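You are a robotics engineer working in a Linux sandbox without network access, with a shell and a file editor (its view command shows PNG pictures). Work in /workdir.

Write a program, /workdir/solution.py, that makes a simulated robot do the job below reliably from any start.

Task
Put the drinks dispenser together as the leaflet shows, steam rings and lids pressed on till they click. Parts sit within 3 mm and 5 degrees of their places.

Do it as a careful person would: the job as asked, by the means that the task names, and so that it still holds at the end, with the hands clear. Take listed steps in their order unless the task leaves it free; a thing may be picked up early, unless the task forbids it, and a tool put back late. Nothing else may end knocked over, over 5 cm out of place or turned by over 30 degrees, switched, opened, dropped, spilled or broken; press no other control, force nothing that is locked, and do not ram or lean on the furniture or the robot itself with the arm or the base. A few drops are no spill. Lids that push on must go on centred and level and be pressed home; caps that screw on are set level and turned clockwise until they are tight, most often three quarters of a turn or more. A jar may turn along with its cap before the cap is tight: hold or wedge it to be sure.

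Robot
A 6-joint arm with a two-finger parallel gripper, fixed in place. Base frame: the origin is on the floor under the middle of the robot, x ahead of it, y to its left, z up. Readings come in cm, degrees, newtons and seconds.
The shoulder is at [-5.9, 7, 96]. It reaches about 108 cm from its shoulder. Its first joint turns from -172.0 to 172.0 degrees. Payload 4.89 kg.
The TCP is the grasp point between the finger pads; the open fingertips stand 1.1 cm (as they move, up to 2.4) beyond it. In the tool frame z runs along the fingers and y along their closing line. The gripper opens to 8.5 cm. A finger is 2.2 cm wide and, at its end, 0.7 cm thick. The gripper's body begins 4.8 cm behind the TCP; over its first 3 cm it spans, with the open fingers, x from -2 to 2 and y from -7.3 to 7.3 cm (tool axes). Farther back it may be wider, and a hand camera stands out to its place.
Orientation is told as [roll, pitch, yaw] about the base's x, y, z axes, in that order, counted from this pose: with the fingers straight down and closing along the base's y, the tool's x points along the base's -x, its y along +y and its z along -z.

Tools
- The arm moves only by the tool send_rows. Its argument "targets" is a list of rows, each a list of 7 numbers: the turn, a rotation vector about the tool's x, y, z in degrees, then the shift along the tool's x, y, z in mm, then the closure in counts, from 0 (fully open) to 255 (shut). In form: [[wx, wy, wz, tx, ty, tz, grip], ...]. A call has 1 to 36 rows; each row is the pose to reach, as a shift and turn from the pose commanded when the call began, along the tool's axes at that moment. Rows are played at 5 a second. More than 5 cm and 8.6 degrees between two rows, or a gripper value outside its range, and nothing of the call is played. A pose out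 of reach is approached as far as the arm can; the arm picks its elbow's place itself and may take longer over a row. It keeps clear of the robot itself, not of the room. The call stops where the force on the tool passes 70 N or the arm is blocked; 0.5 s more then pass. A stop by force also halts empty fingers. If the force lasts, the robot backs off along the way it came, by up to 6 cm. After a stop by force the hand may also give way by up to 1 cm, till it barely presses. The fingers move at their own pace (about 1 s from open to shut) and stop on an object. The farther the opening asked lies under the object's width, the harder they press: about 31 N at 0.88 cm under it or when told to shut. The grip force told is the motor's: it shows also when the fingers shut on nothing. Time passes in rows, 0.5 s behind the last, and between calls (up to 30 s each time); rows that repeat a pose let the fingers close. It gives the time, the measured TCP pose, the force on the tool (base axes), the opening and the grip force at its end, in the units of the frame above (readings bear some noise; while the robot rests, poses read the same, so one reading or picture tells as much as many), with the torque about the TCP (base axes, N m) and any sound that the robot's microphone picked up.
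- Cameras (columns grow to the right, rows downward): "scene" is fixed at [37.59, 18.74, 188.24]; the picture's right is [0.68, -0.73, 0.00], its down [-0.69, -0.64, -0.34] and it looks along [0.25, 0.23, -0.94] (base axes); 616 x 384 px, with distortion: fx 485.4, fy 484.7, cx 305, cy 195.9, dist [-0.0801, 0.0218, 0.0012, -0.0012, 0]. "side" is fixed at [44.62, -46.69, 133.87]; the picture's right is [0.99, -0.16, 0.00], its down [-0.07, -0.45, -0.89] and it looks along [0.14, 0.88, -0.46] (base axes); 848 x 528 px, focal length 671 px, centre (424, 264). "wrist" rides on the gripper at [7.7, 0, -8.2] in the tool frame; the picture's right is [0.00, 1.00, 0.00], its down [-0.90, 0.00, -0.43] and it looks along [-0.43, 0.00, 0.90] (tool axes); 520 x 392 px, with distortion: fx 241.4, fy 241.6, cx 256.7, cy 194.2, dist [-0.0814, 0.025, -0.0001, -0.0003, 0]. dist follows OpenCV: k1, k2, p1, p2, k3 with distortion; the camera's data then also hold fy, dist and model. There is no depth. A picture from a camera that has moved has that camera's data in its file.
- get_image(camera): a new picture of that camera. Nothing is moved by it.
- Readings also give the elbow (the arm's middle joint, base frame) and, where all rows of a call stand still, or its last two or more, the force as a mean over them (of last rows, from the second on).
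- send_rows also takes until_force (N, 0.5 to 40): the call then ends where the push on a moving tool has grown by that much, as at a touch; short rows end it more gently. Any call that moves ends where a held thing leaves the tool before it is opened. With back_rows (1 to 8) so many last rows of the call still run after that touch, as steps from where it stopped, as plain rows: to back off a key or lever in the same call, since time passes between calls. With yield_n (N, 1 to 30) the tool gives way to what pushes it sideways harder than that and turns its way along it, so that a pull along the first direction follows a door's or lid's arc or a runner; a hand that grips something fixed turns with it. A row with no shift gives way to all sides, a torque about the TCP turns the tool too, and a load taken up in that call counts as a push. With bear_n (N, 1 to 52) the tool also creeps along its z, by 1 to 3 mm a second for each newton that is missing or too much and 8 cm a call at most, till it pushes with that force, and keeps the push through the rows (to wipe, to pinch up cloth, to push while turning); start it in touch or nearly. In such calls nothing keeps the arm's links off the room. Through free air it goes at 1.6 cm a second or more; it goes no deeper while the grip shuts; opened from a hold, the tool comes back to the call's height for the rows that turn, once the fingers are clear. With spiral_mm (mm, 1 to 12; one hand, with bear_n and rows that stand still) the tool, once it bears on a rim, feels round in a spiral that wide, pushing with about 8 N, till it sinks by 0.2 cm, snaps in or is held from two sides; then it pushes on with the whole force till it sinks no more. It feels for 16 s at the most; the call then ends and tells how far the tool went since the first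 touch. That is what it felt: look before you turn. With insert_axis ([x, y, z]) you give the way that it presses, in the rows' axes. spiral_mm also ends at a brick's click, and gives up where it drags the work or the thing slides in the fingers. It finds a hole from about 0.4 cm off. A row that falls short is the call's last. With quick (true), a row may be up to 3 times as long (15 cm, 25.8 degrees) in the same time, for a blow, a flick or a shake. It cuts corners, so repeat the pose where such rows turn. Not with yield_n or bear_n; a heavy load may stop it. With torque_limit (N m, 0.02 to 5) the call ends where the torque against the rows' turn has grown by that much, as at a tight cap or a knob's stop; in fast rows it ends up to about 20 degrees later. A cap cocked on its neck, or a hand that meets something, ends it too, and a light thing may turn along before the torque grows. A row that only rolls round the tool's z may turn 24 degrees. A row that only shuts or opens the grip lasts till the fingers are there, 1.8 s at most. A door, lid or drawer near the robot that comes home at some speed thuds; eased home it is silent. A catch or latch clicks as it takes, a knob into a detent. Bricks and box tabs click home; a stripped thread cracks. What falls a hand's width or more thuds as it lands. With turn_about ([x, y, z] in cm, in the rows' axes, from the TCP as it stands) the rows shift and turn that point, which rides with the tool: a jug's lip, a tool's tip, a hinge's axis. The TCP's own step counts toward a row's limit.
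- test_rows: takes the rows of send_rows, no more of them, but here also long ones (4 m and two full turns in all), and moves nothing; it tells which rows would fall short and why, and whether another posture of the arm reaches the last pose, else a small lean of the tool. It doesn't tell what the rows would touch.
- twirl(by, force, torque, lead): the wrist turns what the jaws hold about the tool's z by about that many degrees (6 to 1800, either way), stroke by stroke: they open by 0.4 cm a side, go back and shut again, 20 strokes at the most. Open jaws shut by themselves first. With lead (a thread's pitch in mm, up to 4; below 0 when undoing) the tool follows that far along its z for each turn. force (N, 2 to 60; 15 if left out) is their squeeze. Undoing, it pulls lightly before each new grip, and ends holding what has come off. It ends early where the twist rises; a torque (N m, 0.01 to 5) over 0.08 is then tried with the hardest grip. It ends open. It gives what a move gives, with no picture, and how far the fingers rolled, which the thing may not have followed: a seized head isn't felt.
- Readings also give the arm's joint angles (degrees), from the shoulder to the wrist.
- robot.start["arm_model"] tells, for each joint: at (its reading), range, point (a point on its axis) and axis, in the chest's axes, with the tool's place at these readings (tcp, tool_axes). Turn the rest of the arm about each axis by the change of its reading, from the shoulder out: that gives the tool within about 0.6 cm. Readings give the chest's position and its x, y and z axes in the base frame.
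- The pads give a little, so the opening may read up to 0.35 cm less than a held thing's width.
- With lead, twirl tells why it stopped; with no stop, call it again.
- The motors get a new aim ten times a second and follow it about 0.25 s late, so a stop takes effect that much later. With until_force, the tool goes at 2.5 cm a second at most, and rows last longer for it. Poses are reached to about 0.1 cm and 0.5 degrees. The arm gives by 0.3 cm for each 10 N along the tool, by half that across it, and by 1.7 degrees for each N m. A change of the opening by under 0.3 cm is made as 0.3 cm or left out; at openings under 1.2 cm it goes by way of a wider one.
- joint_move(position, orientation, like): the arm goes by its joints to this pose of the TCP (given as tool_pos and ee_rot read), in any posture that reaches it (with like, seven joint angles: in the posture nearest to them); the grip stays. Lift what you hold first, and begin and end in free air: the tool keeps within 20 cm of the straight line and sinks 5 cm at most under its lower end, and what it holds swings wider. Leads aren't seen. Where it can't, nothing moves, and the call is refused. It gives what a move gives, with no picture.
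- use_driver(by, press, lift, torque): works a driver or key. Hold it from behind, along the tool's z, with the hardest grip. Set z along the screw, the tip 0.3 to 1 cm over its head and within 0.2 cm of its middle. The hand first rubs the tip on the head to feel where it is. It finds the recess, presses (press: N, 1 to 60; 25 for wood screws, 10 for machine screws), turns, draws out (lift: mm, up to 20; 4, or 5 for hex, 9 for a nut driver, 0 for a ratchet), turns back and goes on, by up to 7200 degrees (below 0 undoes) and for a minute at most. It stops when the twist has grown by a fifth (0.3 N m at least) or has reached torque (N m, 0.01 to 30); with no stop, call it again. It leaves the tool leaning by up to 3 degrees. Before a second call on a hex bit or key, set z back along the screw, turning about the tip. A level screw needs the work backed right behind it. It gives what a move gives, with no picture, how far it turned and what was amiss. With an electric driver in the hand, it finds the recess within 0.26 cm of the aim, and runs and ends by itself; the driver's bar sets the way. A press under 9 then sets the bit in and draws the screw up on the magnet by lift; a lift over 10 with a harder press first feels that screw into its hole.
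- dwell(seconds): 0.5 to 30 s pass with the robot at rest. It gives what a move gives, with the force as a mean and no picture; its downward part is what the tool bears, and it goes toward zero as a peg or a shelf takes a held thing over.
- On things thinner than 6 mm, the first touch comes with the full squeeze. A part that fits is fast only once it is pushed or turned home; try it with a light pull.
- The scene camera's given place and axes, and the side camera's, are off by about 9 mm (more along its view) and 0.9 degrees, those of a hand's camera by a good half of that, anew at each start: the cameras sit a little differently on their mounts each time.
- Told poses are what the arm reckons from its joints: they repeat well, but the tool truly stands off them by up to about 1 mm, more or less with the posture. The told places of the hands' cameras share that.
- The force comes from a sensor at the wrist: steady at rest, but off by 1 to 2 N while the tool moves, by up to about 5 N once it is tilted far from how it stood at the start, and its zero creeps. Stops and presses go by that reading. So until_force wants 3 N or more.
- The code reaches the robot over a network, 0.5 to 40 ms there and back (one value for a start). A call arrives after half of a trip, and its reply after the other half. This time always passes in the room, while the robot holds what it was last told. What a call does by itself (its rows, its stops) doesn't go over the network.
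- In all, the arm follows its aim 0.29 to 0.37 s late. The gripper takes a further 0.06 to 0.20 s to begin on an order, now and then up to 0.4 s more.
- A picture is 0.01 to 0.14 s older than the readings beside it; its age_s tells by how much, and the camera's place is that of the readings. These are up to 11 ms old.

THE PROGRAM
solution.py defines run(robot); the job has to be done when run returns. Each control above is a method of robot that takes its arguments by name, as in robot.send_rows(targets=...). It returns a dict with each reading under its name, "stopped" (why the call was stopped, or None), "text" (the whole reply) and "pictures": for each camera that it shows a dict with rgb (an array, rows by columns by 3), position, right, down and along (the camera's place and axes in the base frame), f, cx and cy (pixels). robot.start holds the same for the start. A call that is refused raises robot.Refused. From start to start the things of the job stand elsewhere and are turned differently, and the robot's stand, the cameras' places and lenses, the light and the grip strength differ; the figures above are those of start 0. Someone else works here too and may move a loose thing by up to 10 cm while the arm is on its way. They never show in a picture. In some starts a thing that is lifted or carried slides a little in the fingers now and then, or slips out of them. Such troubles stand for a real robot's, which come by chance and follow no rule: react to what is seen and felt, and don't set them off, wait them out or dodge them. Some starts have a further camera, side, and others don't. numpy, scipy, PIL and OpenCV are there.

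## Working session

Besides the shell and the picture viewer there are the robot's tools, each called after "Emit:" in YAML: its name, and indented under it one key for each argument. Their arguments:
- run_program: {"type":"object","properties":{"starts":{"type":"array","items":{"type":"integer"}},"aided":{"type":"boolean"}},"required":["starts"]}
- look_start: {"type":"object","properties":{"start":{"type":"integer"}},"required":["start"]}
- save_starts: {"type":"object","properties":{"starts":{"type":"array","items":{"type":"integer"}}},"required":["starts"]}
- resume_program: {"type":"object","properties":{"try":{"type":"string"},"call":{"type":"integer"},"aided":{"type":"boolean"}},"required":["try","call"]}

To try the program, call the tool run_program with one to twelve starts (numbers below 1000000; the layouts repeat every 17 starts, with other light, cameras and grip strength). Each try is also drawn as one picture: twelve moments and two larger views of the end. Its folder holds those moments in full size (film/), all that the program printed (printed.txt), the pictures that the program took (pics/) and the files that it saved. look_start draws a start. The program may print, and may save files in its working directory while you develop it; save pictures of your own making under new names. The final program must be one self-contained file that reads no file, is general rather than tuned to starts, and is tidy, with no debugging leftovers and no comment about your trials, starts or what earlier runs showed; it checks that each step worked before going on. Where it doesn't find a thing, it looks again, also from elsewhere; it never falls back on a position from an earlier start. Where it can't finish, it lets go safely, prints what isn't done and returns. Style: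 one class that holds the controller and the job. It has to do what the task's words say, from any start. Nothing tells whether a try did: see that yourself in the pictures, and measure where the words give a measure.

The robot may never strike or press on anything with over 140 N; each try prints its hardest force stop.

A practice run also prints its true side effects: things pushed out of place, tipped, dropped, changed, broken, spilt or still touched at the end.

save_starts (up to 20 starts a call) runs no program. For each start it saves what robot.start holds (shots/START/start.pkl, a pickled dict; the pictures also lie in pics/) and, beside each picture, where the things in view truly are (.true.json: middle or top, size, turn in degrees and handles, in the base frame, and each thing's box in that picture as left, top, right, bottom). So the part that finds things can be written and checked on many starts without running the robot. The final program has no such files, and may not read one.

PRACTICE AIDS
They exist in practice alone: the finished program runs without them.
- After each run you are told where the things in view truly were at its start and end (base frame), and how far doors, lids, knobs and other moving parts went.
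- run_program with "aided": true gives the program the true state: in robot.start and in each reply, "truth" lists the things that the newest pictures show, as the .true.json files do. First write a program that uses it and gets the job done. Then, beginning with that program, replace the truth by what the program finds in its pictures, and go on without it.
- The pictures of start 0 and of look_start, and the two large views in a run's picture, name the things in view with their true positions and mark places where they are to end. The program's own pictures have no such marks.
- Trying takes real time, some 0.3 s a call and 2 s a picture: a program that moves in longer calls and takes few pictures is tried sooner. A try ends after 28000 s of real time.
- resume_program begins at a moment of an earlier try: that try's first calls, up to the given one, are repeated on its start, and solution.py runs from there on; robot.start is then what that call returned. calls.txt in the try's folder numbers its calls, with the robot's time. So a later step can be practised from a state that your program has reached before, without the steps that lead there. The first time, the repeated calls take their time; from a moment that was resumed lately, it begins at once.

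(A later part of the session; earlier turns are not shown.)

View /tmp/a.png

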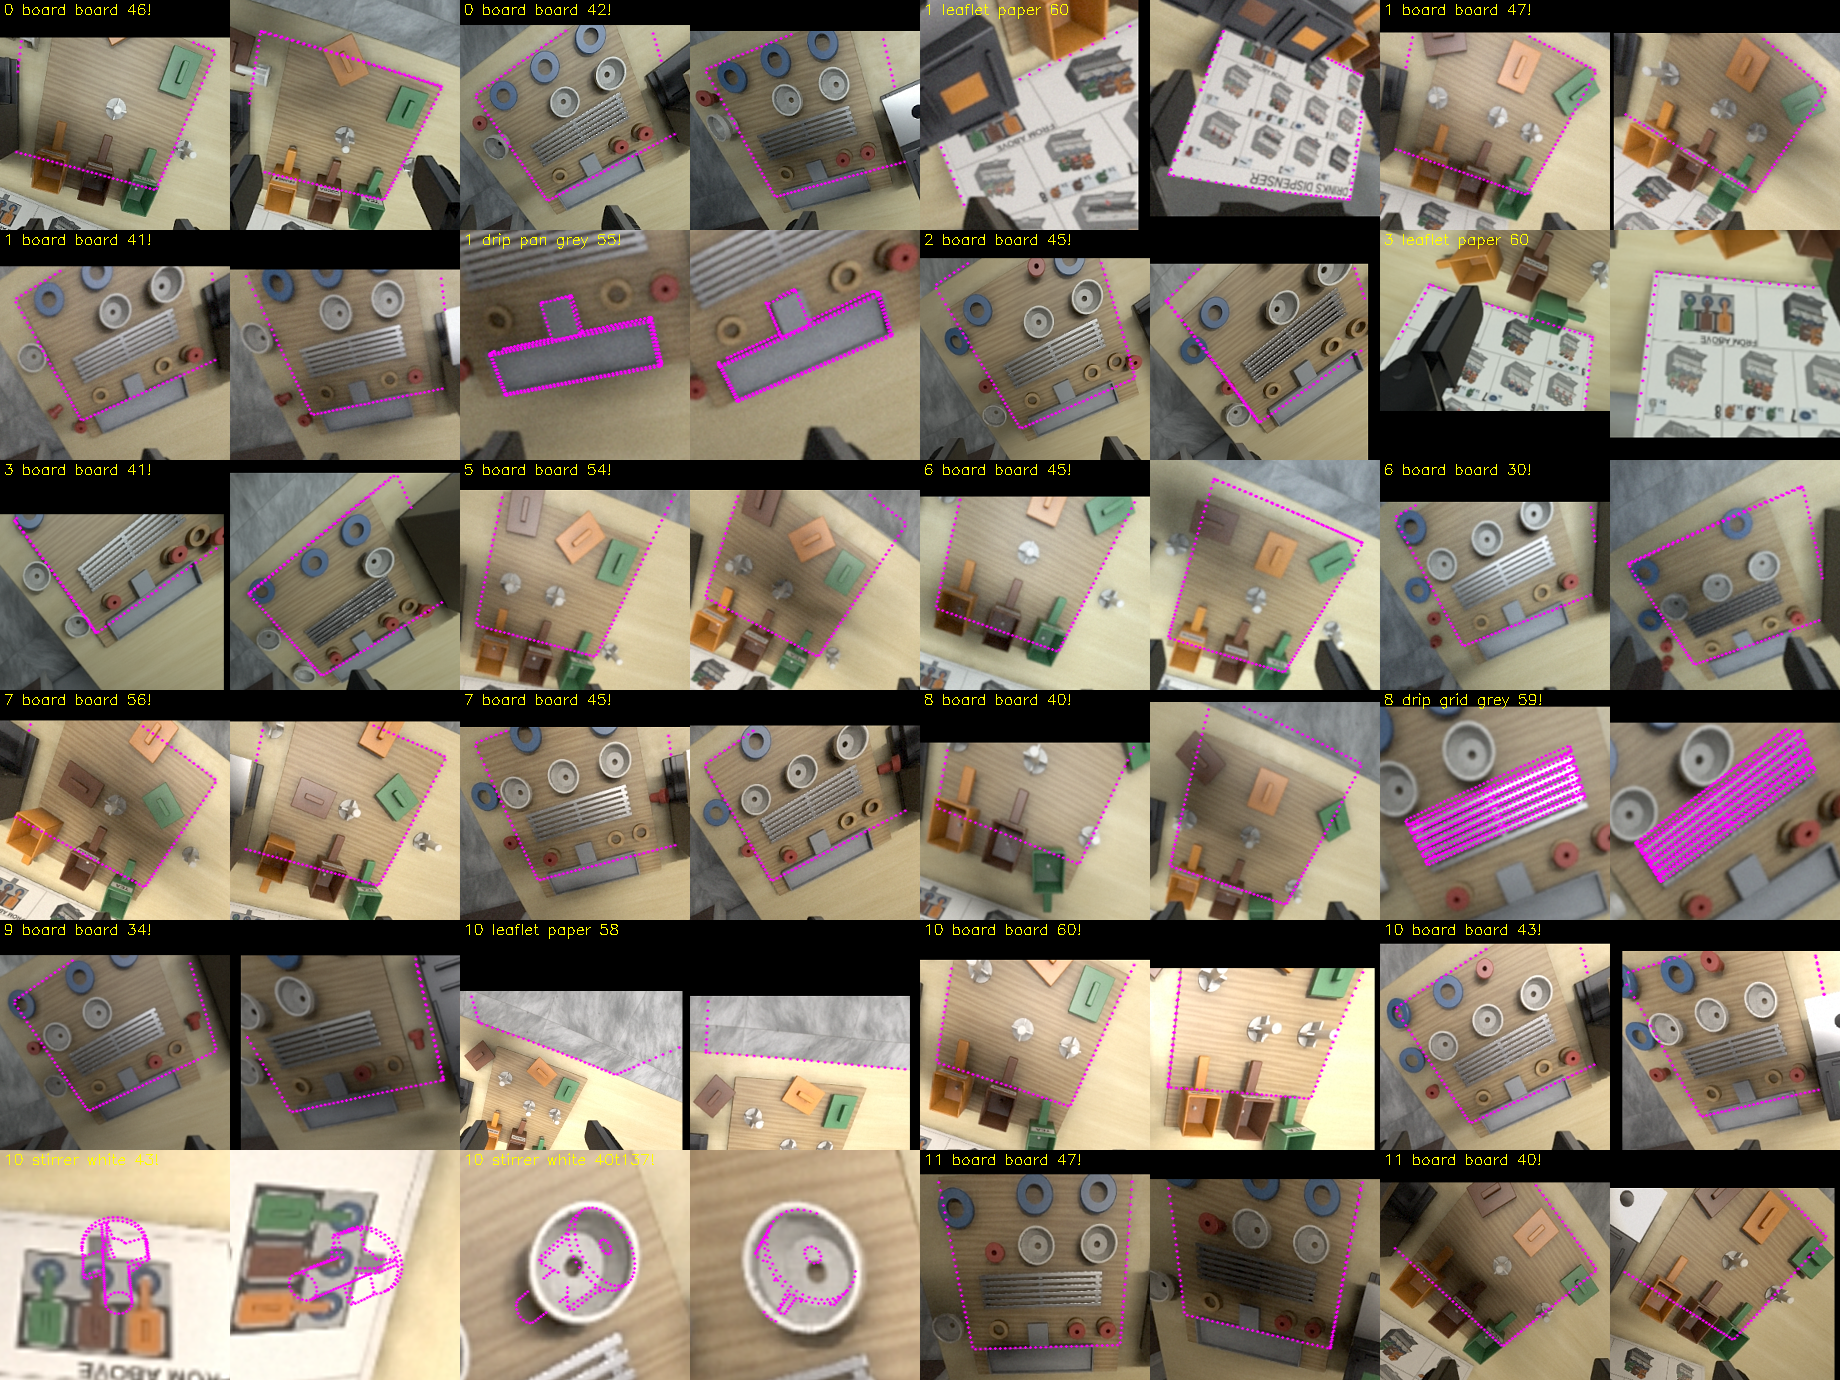

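```bash
cd /workdir; ls; wc -l src/*.py; ls dev
```

```text
dev
pics
runs
shots
solution.py
src
start0
  169 src/a_geometry.py
  178 src/b_shapes.py
  471 src/c_vision.py
  325 src/d_planning.py
  536 src/e_job.py
 1679 total
all8.sh
ba.py
base.py
base2.py
blur.py
body.pkl
build.py
c1.py
cal.pkl
cam.py
cfg.json
collect.py
collect2.py
dims.py
ed.py
f1.py
f2.py
fitdev.py
kin.py
known
lib.py
matplotlib_free.py
p1.py
p2.py
p3.py
p4.py
p5.py
p6.py
p7.py
par.sh
rect.py
sheet.py
t1.py
t10.py
t11.py
t12.py
t13.py
t14.py
t15.py
t16.py
t2.py
t3.py
t4.py
t5.py
t6.py
t7.py
t8.py
t9.py
trace.py
v1.py
v2.py
v3.py
vf.py
vk.py
vz.py
```

```bash
cd /workdir; cat src/a_geometry.py src/b_shapes.py
```

```text
"""Assembles the drinks dispenser in the leaflet's order.

Lengths are in cm, poses are 4 x 4 matrices in the robot's base frame. Every thing has a small solid model.
The models are fitted to the edges in the wrist camera's pictures, and they also serve to choose grips and paths
that touch nothing.
"""
from collections import namedtuple
from contextlib import suppress
from functools import partial
from itertools import permutations, product
from types import SimpleNamespace

import cv2
import numpy as np
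from scipy import ndimage
from scipy.spatial import ConvexHull
from scipy.spatial.transform import Rotation

X, Y, Z = np.eye(3)


# ---------------------------------------------------------------- poses

def norm(v):
    return np.linalg.norm(v, axis=-1)


def unit(v):
    return v / np.maximum(norm(v), 1e-9)[..., None]


def frame(rotation=np.eye(3), place=(0, 0, 0)):
    rotation, place = np.asarray(rotation, float), np.asarray(place, float)
    pose = np.zeros(np.broadcast_shapes(rotation.shape[:-2], place.shape[:-1]) + (4, 4))
    pose[..., :3, :3], pose[..., :3, 3], pose[..., 3, 3] = rotation, place, 1
    return pose


def shift(*place):
    return frame(place=place[0] if len(place) == 1 else place)


def turn(axis, degrees):
    return frame(Rotation.from_rotvec(np.multiply.outer(np.radians(degrees), axis)).as_matrix())


def twist(step):
    """The pose for a shift (first three) and a rotation vector (last three)."""
    return frame(Rotation.from_rotvec(step[3:]).as_matrix(), step[:3])


def untwist(pose):
    return np.concatenate([pose[..., :3, 3], Rotation.from_matrix(pose[..., :3, :3]).as_rotvec()], -1)


def inverse(pose):
    back = np.swapaxes(pose[..., :3, :3], -1, -2)
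    return frame(back, -(back @ pose[..., :3, 3:])[..., 0])


def moved(pose, points):
    return points @ np.swapaxes(pose[..., :3, :3], -1, -2) + pose[..., None, :3, 3]


def angle_between(a, b):
    return np.degrees(np.arccos(np.clip((a * b).sum(-1), -1, 1)))


def heading(pose):
    return np.degrees(np.arctan2(pose[1, 0], pose[0, 0]))


def bearing(degrees):
    a = np.radians(degrees)
    return np.stack([np.cos(a), np.sin(a), 0 * a], -1)


def blend(start, end, shares):
    """Poses on the straight way from start to end."""
    swing = Rotation.from_matrix(end[:3, :3] @ start[:3, :3].T).as_rotvec()
    shares = np.asarray(shares, float)[:, None]
    return frame(Rotation.from_rotvec(shares * swing).as_matrix() @ start[:3, :3],
                 start[:3, 3] + shares * (end[:3, 3] - start[:3, 3]))


def gaps(path):
    """Shift and turn (degrees) between the poses of a path."""
    steps = untwist(inverse(path[:-1]) @ path[1:])
    return norm(steps[:, :3]), np.degrees(norm(steps[:, 3:]))


def line(*poses, step=0.5):
    path = [poses[0][None]]
    for start, end in zip(poses, poses[1:]):
        far, swing = gaps(np.array([start, end]))
        count = int(max(far[0] / step, swing[0] / (4 * step))) + 1
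        path.append(blend(start, end, np.arange(1, count + 1) / count))
    return np.concatenate(path)


# ---------------------------------------------------------------- the arm and the hand

UPPER_ARM, FOREARM, SIDE_STEP, WRIST_LINK, HAND_LENGTH = 42.5, 39.2, 13.4, 10.0, 24.2
FULL_STRETCH = 81.4
FULL_OPENING = 8.5
FINGERS_DOWN = np.diag([-1.0, 1.0, -1.0])
CAMERA_MOUNT = frame(np.array([[0, 1, 0], [-0.9031, 0, -0.4294], [-0.4294, 0, 0.9031]]).T, (7.7, 0, -8.2))


def posture(poses, shoulder):
    """For tool poses: base turn, reach and height of the wrist, slope of the wrist link, wrist bend, tool roll."""
    along = poses[..., :3, 2]
    wrist = poses[..., :3, 3] - HAND_LENGTH * along - shoulder
    base = np.arctan2(wrist[..., 1], wrist[..., 0]) - np.arcsin(SIDE_STEP / np.maximum(norm(wrist[..., :2]), 14))
    out, across = bearing(np.degrees(base)), bearing(np.degrees(base) + 90)
    link = unit(np.cross(along, across))
    inner = wrist - WRIST_LINK * link
    return np.stack([base, (inner * out).sum(-1), inner[..., 2], np.arctan2(link[..., 2], (link * out).sum(-1)),
                     np.radians(angle_between(along, across)),
                     np.arctan2((poses[..., :3, 1] * link).sum(-1), -(poses[..., :3, 0] * link).sum(-1))], -1)


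def arm_frames(q, shoulder):
    """For postures: the tool pose and the points elbow, forearm's end, wrist, hand's root."""
    base, reach, height, slope, bend, roll = (q[..., i, None] for i in range(6))
    out, across = bearing(np.degrees(q[..., 0])), bearing(np.degrees(q[..., 0]) + 90)
    link = np.cos(slope) * out + np.sin(slope) * Z
    along = np.cos(bend) * across + np.sin(bend) * np.cross(across, link)
    tool_x = np.sin(roll) * np.cross(link, along) - np.cos(roll) * link
    inner = shoulder + reach * out + height * Z
    root = inner + SIDE_STEP * across + WRIST_LINK * link
    span = np.hypot(reach, height)
    lean = np.arctan2(height, reach) + np.arccos(np.clip(
        (UPPER_ARM ** 2 + span ** 2 - FOREARM ** 2) / (2 * UPPER_ARM * span), -1, 1))
    elbow = shoulder + UPPER_ARM * (np.cos(lean) * out + np.sin(lean) * Z)
    pose = frame(np.stack([tool_x, np.cross(along, tool_x), along], -1), root + HAND_LENGTH * along)
    return pose, elbow, inner, inner + SIDE_STEP * across, root


def stretch(q):
    return np.hypot(q[..., 1], q[..., 2])


def reachable(q):
    return ((stretch(q) < FULL_STRETCH) & (q[..., 1] > 17) & (abs(q[..., 0]) < np.radians(165))
            & (abs(q[..., 3]) < np.radians(80)) & (abs(q[..., 4] - np.pi / 2) < np.radians(72))
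            & (abs(q[..., 5]) < np.radians(170)))


def fingertip(opening):
    """How far the fingertips stand beyond the TCP."""
    return np.sqrt(5.714 ** 2 - (opening / 2 - 0.49) ** 2) - 3.203


def hand_balls(opening):
    """Balls (x, y, z, radius) that fill the hand at this opening, in the tool frame. The pads come first."""
    half, tip = opening / 2, fingertip(opening)
    inner, outer = np.array([half + 0.75, tip - 4.45]), np.array([half + 2.55, tip - 5.1])
    knuckle = np.array([np.interp(opening, (0, 5), (5.7, 6.25)), np.interp(opening, (0, 5.25, 8.5), (-6.5, -7.7, -8.95))])
    finger = [(x, half + 0.35, tip - back, 0.35) for x in (-0.75, 0, 0.75) for back in np.arange(0.35, 3.75, 0.6)]
    finger += [(x, half + y, tip, 0) for x in (-1.1, 0, 1.1) for y in (0, 0.7)]
    finger += [(x, half + 0.82, tip - back, 0.5) for x in (-0.55, 0.55) for back in (1.1, 1.9, 2.7, 3.5)]
    for start, end, count, wide, radius in ((inner, outer, 3, 0.7, 0.7), (inner, (1.3, -7.75), 4, 1.15, 0.7),
                                            (outer, knuckle, 5, 0.55, 0.75), (knuckle, (3, -10), 3, 0.5, 0.9)):
        finger += [(x, y, z, radius) for y, z in np.linspace(start, end, count) for x in (-wide, wide)]
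    rest = [(0, y, -6.45, 1.55) for y in (-1.3, 0, 1.3)] + [(0, y, -8.4, 2) for y in (-2.5, 0, 2.5)]
    rest += [(0, 0, z, 4) for z in (-12.8, -15, -18)] + [(0, 0, -21, 4.6), (8.15, 0, -10, 2), (5.8, 0, -11.2, 1.2)]
    rest += [(-4.4, y, z, 1.6) for y in (-0.7, 0.7) for z in (-9.7, -11.4)]
    return np.concatenate([np.stack([finger, np.multiply(finger, (1, -1, 1, 1))], 1).reshape(-1, 4), rest])


# ---------------------------------------------------------------- solid models

def block(x, y, z):
    """A box from three ranges; a single number stands for plus and minus that much."""
    return np.array([(-a, a) if np.isscalar(a) else sorted(a) for a in (x, y, z)], float).T


def corners(box):
    return np.array(list(product(*box.T)))


def lattice(low, high, step):
    axes = [(a + b) / 2 + step * (np.arange(n) - (n - 1) / 2)
            for a, b in zip(low, high) for n in [int((b - a) / step + 1e-6) + 1]]
    return np.stack(np.meshgrid(*axes, indexing="ij"), -1).reshape(-1, len(axes))


def box_distance(boxes, points):
    beyond = abs(points[..., None, :] - boxes.mean(-2)) - np.ptp(boxes, axis=-2) / 2
    return norm(np.maximum(beyond, 0)) + np.minimum(beyond.max(-1), 0)


def distance(shape, points):
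    """Signed distance of points (n x 3, in the shape's frame) from its surface."""
    found = box_distance(shape.boxes, points).min(1, initial=np.inf)
    if len(shape.profile):
        start, side = shape.profile, np.roll(shape.profile, -1, 0) - shape.profile
        flat = np.stack([norm(points[:, :2]), points[:, 2]], -1)[:, None] - start
        share = np.clip((flat * side).sum(-1) / (side * side).sum(-1), 0, 1)
        level = flat[..., 1] / np.where(side[:, 1] == 0, 1e-12, side[:, 1])
        crossed = ((flat[..., 1] < 0) != (flat[..., 1] < side[:, 1])) & (flat[..., 0] < level * side[:, 0])
        found = np.minimum(found, norm(flat - share[..., None] * side).min(1) * (1 - 2 * (crossed.sum(1) % 2)))
    return found


def pierces(boxes, eye, rays):
    """Which boxes each ray meets between the eye and its end."""
    near, far = 0, 1
    for axis in range(3):
        a, b = (boxes[:, :, axis].T - eye[axis])[:, None] / (rays[:, axis, None] + 1e-12)
        near, far = np.maximum(near, np.minimum(a, b)), np.minimum(far, np.maximum(a, b))
    return near < far


def blocks(shape, eye, rays):
    """Whether the shape lies on each ray, between the eye and the ray's end."""
    met = pierces(shape.bounds[None], eye, rays)[:, 0]
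    if not met.any():
        return met
    rays = rays[met]
    hit = pierces(shape.boxes, eye, rays).any(1)
    if len(shape.profile):
        (r0, z0), (dr, dz) = shape.profile.T, (np.roll(shape.profile, -1, 0) - shape.profile).T
        dz = np.where(dz == 0, 1e-3, dz)
        radius, growth = dz * r0 + dr * (eye[2] - z0), dr * rays[:, 2:]
        a = dz ** 2 * (rays[:, :2] ** 2).sum(1)[:, None] - growth ** 2
        b = dz ** 2 * (rays[:, :2] @ eye[:2])[:, None] - radius * growth
        square = b * b - a * (dz ** 2 * (eye[:2] @ eye[:2]) - radius ** 2)
        for sign in (-1, 1):
            at = (sign * np.sqrt(np.maximum(square, 0)) - b) / np.where(a == 0, 1e-12, a)
            share = (eye[2] + at * rays[:, 2:] - z0) / dz
            hit |= ((square > 0) & (at > 0) & (at < 1) & (share >= 0) & (share <= 1)).any(1)
    met[met] = hit
    return met


def along_line(start, end, step):
    count = int(norm(end - start) / step) + 1
    points = start + (np.arange(count) + 0.5)[:, None] / count * (end - start)
    return np.stack([points, np.tile(unit(end - start), (count, 1))], 1)


def along_circle(centre, radius, step):
    angles = np.linspace(0, 360, 4 * int(1.5 * radius / step + 2), endpoint=False)
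    return np.stack([centre + radius * bearing(angles), bearing(angles + 90)], 1)


def along_box(box, step):
    ends = corners(box)
    return np.concatenate([along_line(a, b, step) for a in ends for b in ends
                           if (b > a).sum() == 1 and (b >= a).all()])


def some(points, count):
    return points[np.random.default_rng(0).permutation(len(points))[:count]]


def solid(name, boxes=(), profile=(), marks=(), step=0.35, rests=(), leans=(), alike=()):
    """A model from boxes and a (radius, height) profile round the z axis.

    Marks are further edges on its faces. Rests and leans are the turns from upright (axis, degrees) in which it
    may lie on the flat or be propped up. Alike are the moves after which it looks nearly the same.
    It holds its edges (points with their directions), points on its skin and the corners of its convex pieces.
    """
    shape = SimpleNamespace(name=name, boxes=np.reshape(boxes, (-1, 2, 3)), profile=np.reshape(profile, (-1, 2)),
                            step=step, rests=[np.eye(4)] + [turn(*tip) for tip in rests], alike=[np.eye(4), *alike])
    shape.tips = shape.rests + [turn(*tip) for tip in leans]
    shape.round = len(shape.profile) > 0 and shape.profile[:, 0].max() > 1
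    edges = [along_circle(z * Z, r, step) for r, z in shape.profile if r > 0]
    for box in shape.boxes:
        points, ways = along_box(box, step).swapaxes(0, 1)
        across, up = np.roll(ways, 1, 1), np.roll(ways, 2, 1)
        filled = sum(distance(shape, points + 0.03 * (a * across + b * up)) < 0 for a in (-1, 1) for b in (-1, 1))
        edges.append(np.stack([points, ways], 1)[filled % 2 == 1])
    shape.rim = np.concatenate([np.concatenate(edges)[:, 0]] + [corners(box) for box in shape.boxes])
    shape.edges = np.concatenate(edges + list(marks))
    shape.bounds = np.array([shape.rim.min(0), shape.rim.max(0)])
    shape.middle, shape.radius = shape.bounds.mean(0), norm(shape.rim - shape.bounds.mean(0)).max()
    skin = [along_circle(z * Z, r, 2 * step)[:, 0] for ends in zip(shape.profile, np.roll(shape.profile, -1, 0))
            for r, z in along_line(*ends, 2 * step)[:, 0] if r > 0]
    for (low, high), axis in product(shape.boxes, np.eye(3, dtype=bool)):
        inner = lattice(low, np.maximum(low, high - step), 2 * step) + np.minimum(step, high - low) / 2
        skin += [np.unique(np.where(axis, side, inner), axis=0) for side in (low, high)]
    skin = np.concatenate(skin)
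    shape.skin = skin[distance(shape, skin) > -0.01]
    ring = bearing(np.arange(0, 360, 30))
    shape.pieces = [corners(box) for box in shape.boxes] + [
        np.concatenate([r0 * ring + z0 * Z, r1 * ring + z1 * Z])
        for (r0, z0), (r1, z1) in zip(shape.profile, shape.profile[1:]) if z1 > z0]
    return shape


PITCH = 7.8
HOLE_Y, SEAT_Y, BAY_Y = -4.5, 3.9, -5.03
FLOOR_Z, SHELF_Z, TOP_Z, RAIL_Z = 1.2, 11.7, 15.0, 15.75
LANES = (-PITCH, 0.0, PITCH)
SIDES = (-1, 1)
LEANS = [(X, a) for a in (25, 50, 130, 155)]

BODY = solid(
    "body", step=0.7,
    boxes=[block(11.92, (-0.7, 8.25), (0, TOP_Z)), block(12, (-8.2, -0.7), (0, FLOOR_Z)),
           block(12, (-7.9, -0.7), (10.5, SHELF_Z)), block(10.15, (-2.1, -0.7), (FLOOR_Z, 2.1))]
    + [block((10.15 * s, 10.95 * s), (-8.2, -0.7), (FLOOR_Z, 2.1)) for s in SIDES]
    + [block((x + 2.78 * s, x + 3.18 * s), (SEAT_Y - 3, SEAT_Y + 3), (TOP_Z, RAIL_Z)) for x in LANES for s in SIDES]
    + [block((x - 2.2, x + 2.2), (SEAT_Y + 3.68 * s, SEAT_Y + 4.08 * s), (TOP_Z, RAIL_Z)) for x in LANES for s in SIDES],
    marks=[along_circle(np.array([x, HOLE_Y, SHELF_Z]), 0.95, 0.25) for x in LANES]
    + [along_box(block((x - 1.8, x + 1.8), (SEAT_Y - 1.4, SEAT_Y + 1.4), (15.02, 15.02)), 0.7) for x in LANES])
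PAN = solid(
    "drip pan", step=0.5,
    boxes=[block(9.96, 2.77, (0, 0.3)), block(1.73, (-7.16, -2.77), (0.22, 1.22))]
    + [block(9.96, (2.54 * s, 2.77 * s), (0, 1.4)) for s in SIDES]
    + [block((9.74 * s, 9.96 * s), 2.77, (0, 1.4)) for s in SIDES])
GRID = solid(
    "drip grid", step=0.5, alike=[shift(0, 0.9 * s, 0) for s in SIDES],
    boxes=[block(10, (y - 0.27, y + 0.27), (0.54, 1.08)) for y in np.arange(-2.5, 3)]
    + [block((x - 0.28, x + 0.28), 2.35, (0, 0.54)) for x in (-9.28, 0, 9.28)])
NOZZLE = solid(
    "nozzle", step=0.25, rests=[(X, 76), (X, 180)], leans=LEANS + [(X, 100)],
    profile=[(0.39, 0), (0.84, 0.12), (0.85, 2.2), (1.39, 2.26), (1.39, 3.13), (0.39, 3.2)])
FUNNEL = solid(
    "funnel", rests=[(X, 71.6), (X, 180)], leans=LEANS + [(X, 100)],
    profile=[(1.5, 0), (1.8, 0), (1.8, 1.3), (2.6, 2.4), (2.6, 3.4), (2.3, 3.4), (2.3, 2.4), (1.5, 1.3), (0.5, 1.3),
             (0.5, 1.0), (1.5, 1.0)])
RING = solid(
    "steam ring", rests=[(X, 90), (X, 180)], leans=LEANS,
    profile=[(1.92, 0), (2.22, 0), (2.22, 0.6), (2.6, 0.64), (2.6, 1.33), (1.31, 1.38), (1.31, 0.6), (1.92, 0.6)])
CANISTER = solid(
    "canister", step=0.45, rests=[(Y, 90), (Y, -90), (X, -90), (X, 180)], leans=[(X, 125), (X, 15)],
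    boxes=[block(2.66, 3.56, (0, 0.3)), block(0.88, (-9.16, -3.56), (1.72, 2.65))]
    + [block(2.66, (3.35 * s, 3.56 * s), (0, 6.6)) for s in SIDES]
    + [block((2.45 * s, 2.66 * s), 3.56, (0, 6.6)) for s in SIDES],
    profile=[(0, 0.3), (0.24, 0.3), (0.24, 1.72), (0, 1.72)])
STIRRER = solid(
    "stirrer", step=0.3, rests=[(X, 90), (X, 103)], leans=LEANS + [(X, 70)], alike=turn(Z, (30, 60)),
    boxes=[block((0.6 * s, 1.9 * s), 0.14, (0.4, 2.35)) for s in SIDES]
    + [block(0.14, (0.6 * s, 1.9 * s), (0.4, 2.35)) for s in SIDES],
    profile=[(0.35, 0), (1.9, 0), (1.9, 0.4), (0.7, 0.4), (0.7, 5.57), (0, 5.7), (0, 1.6), (0.35, 1.6)])
LID = solid(
    "lid", rests=[(X, 180), (Y, 152), (Y, -152)], leans=[(X, 20), (Y, 20), (X, 80), (Y, 80)],
    boxes=[block(2.28, 3.2, (0, 0.63)), block(2.66, 3.57, (0.63, 1.38)), block(0.45, 1.75, (1.38, 2.57))])
HOLDER = solid("holder", profile=[(0.96, 0), (1.65, 0), (1.65, 1.15), (0.96, 1.15)])
HOLDER_PLACES = ((-11, 6.8, 1), (-5.8, 6.8, 1), (8, 6.8, 1))
BOARD = solid("board", step=1.0, alike=[turn(Z, 90)], boxes=[block(14, 16.5, (0, 1))])
LEAFLET = solid("leaflet", step=1.5, boxes=[block(21, (0, 30), (0, 0.1))])
LEAFLET.tips = [turn(X, 60)]
```

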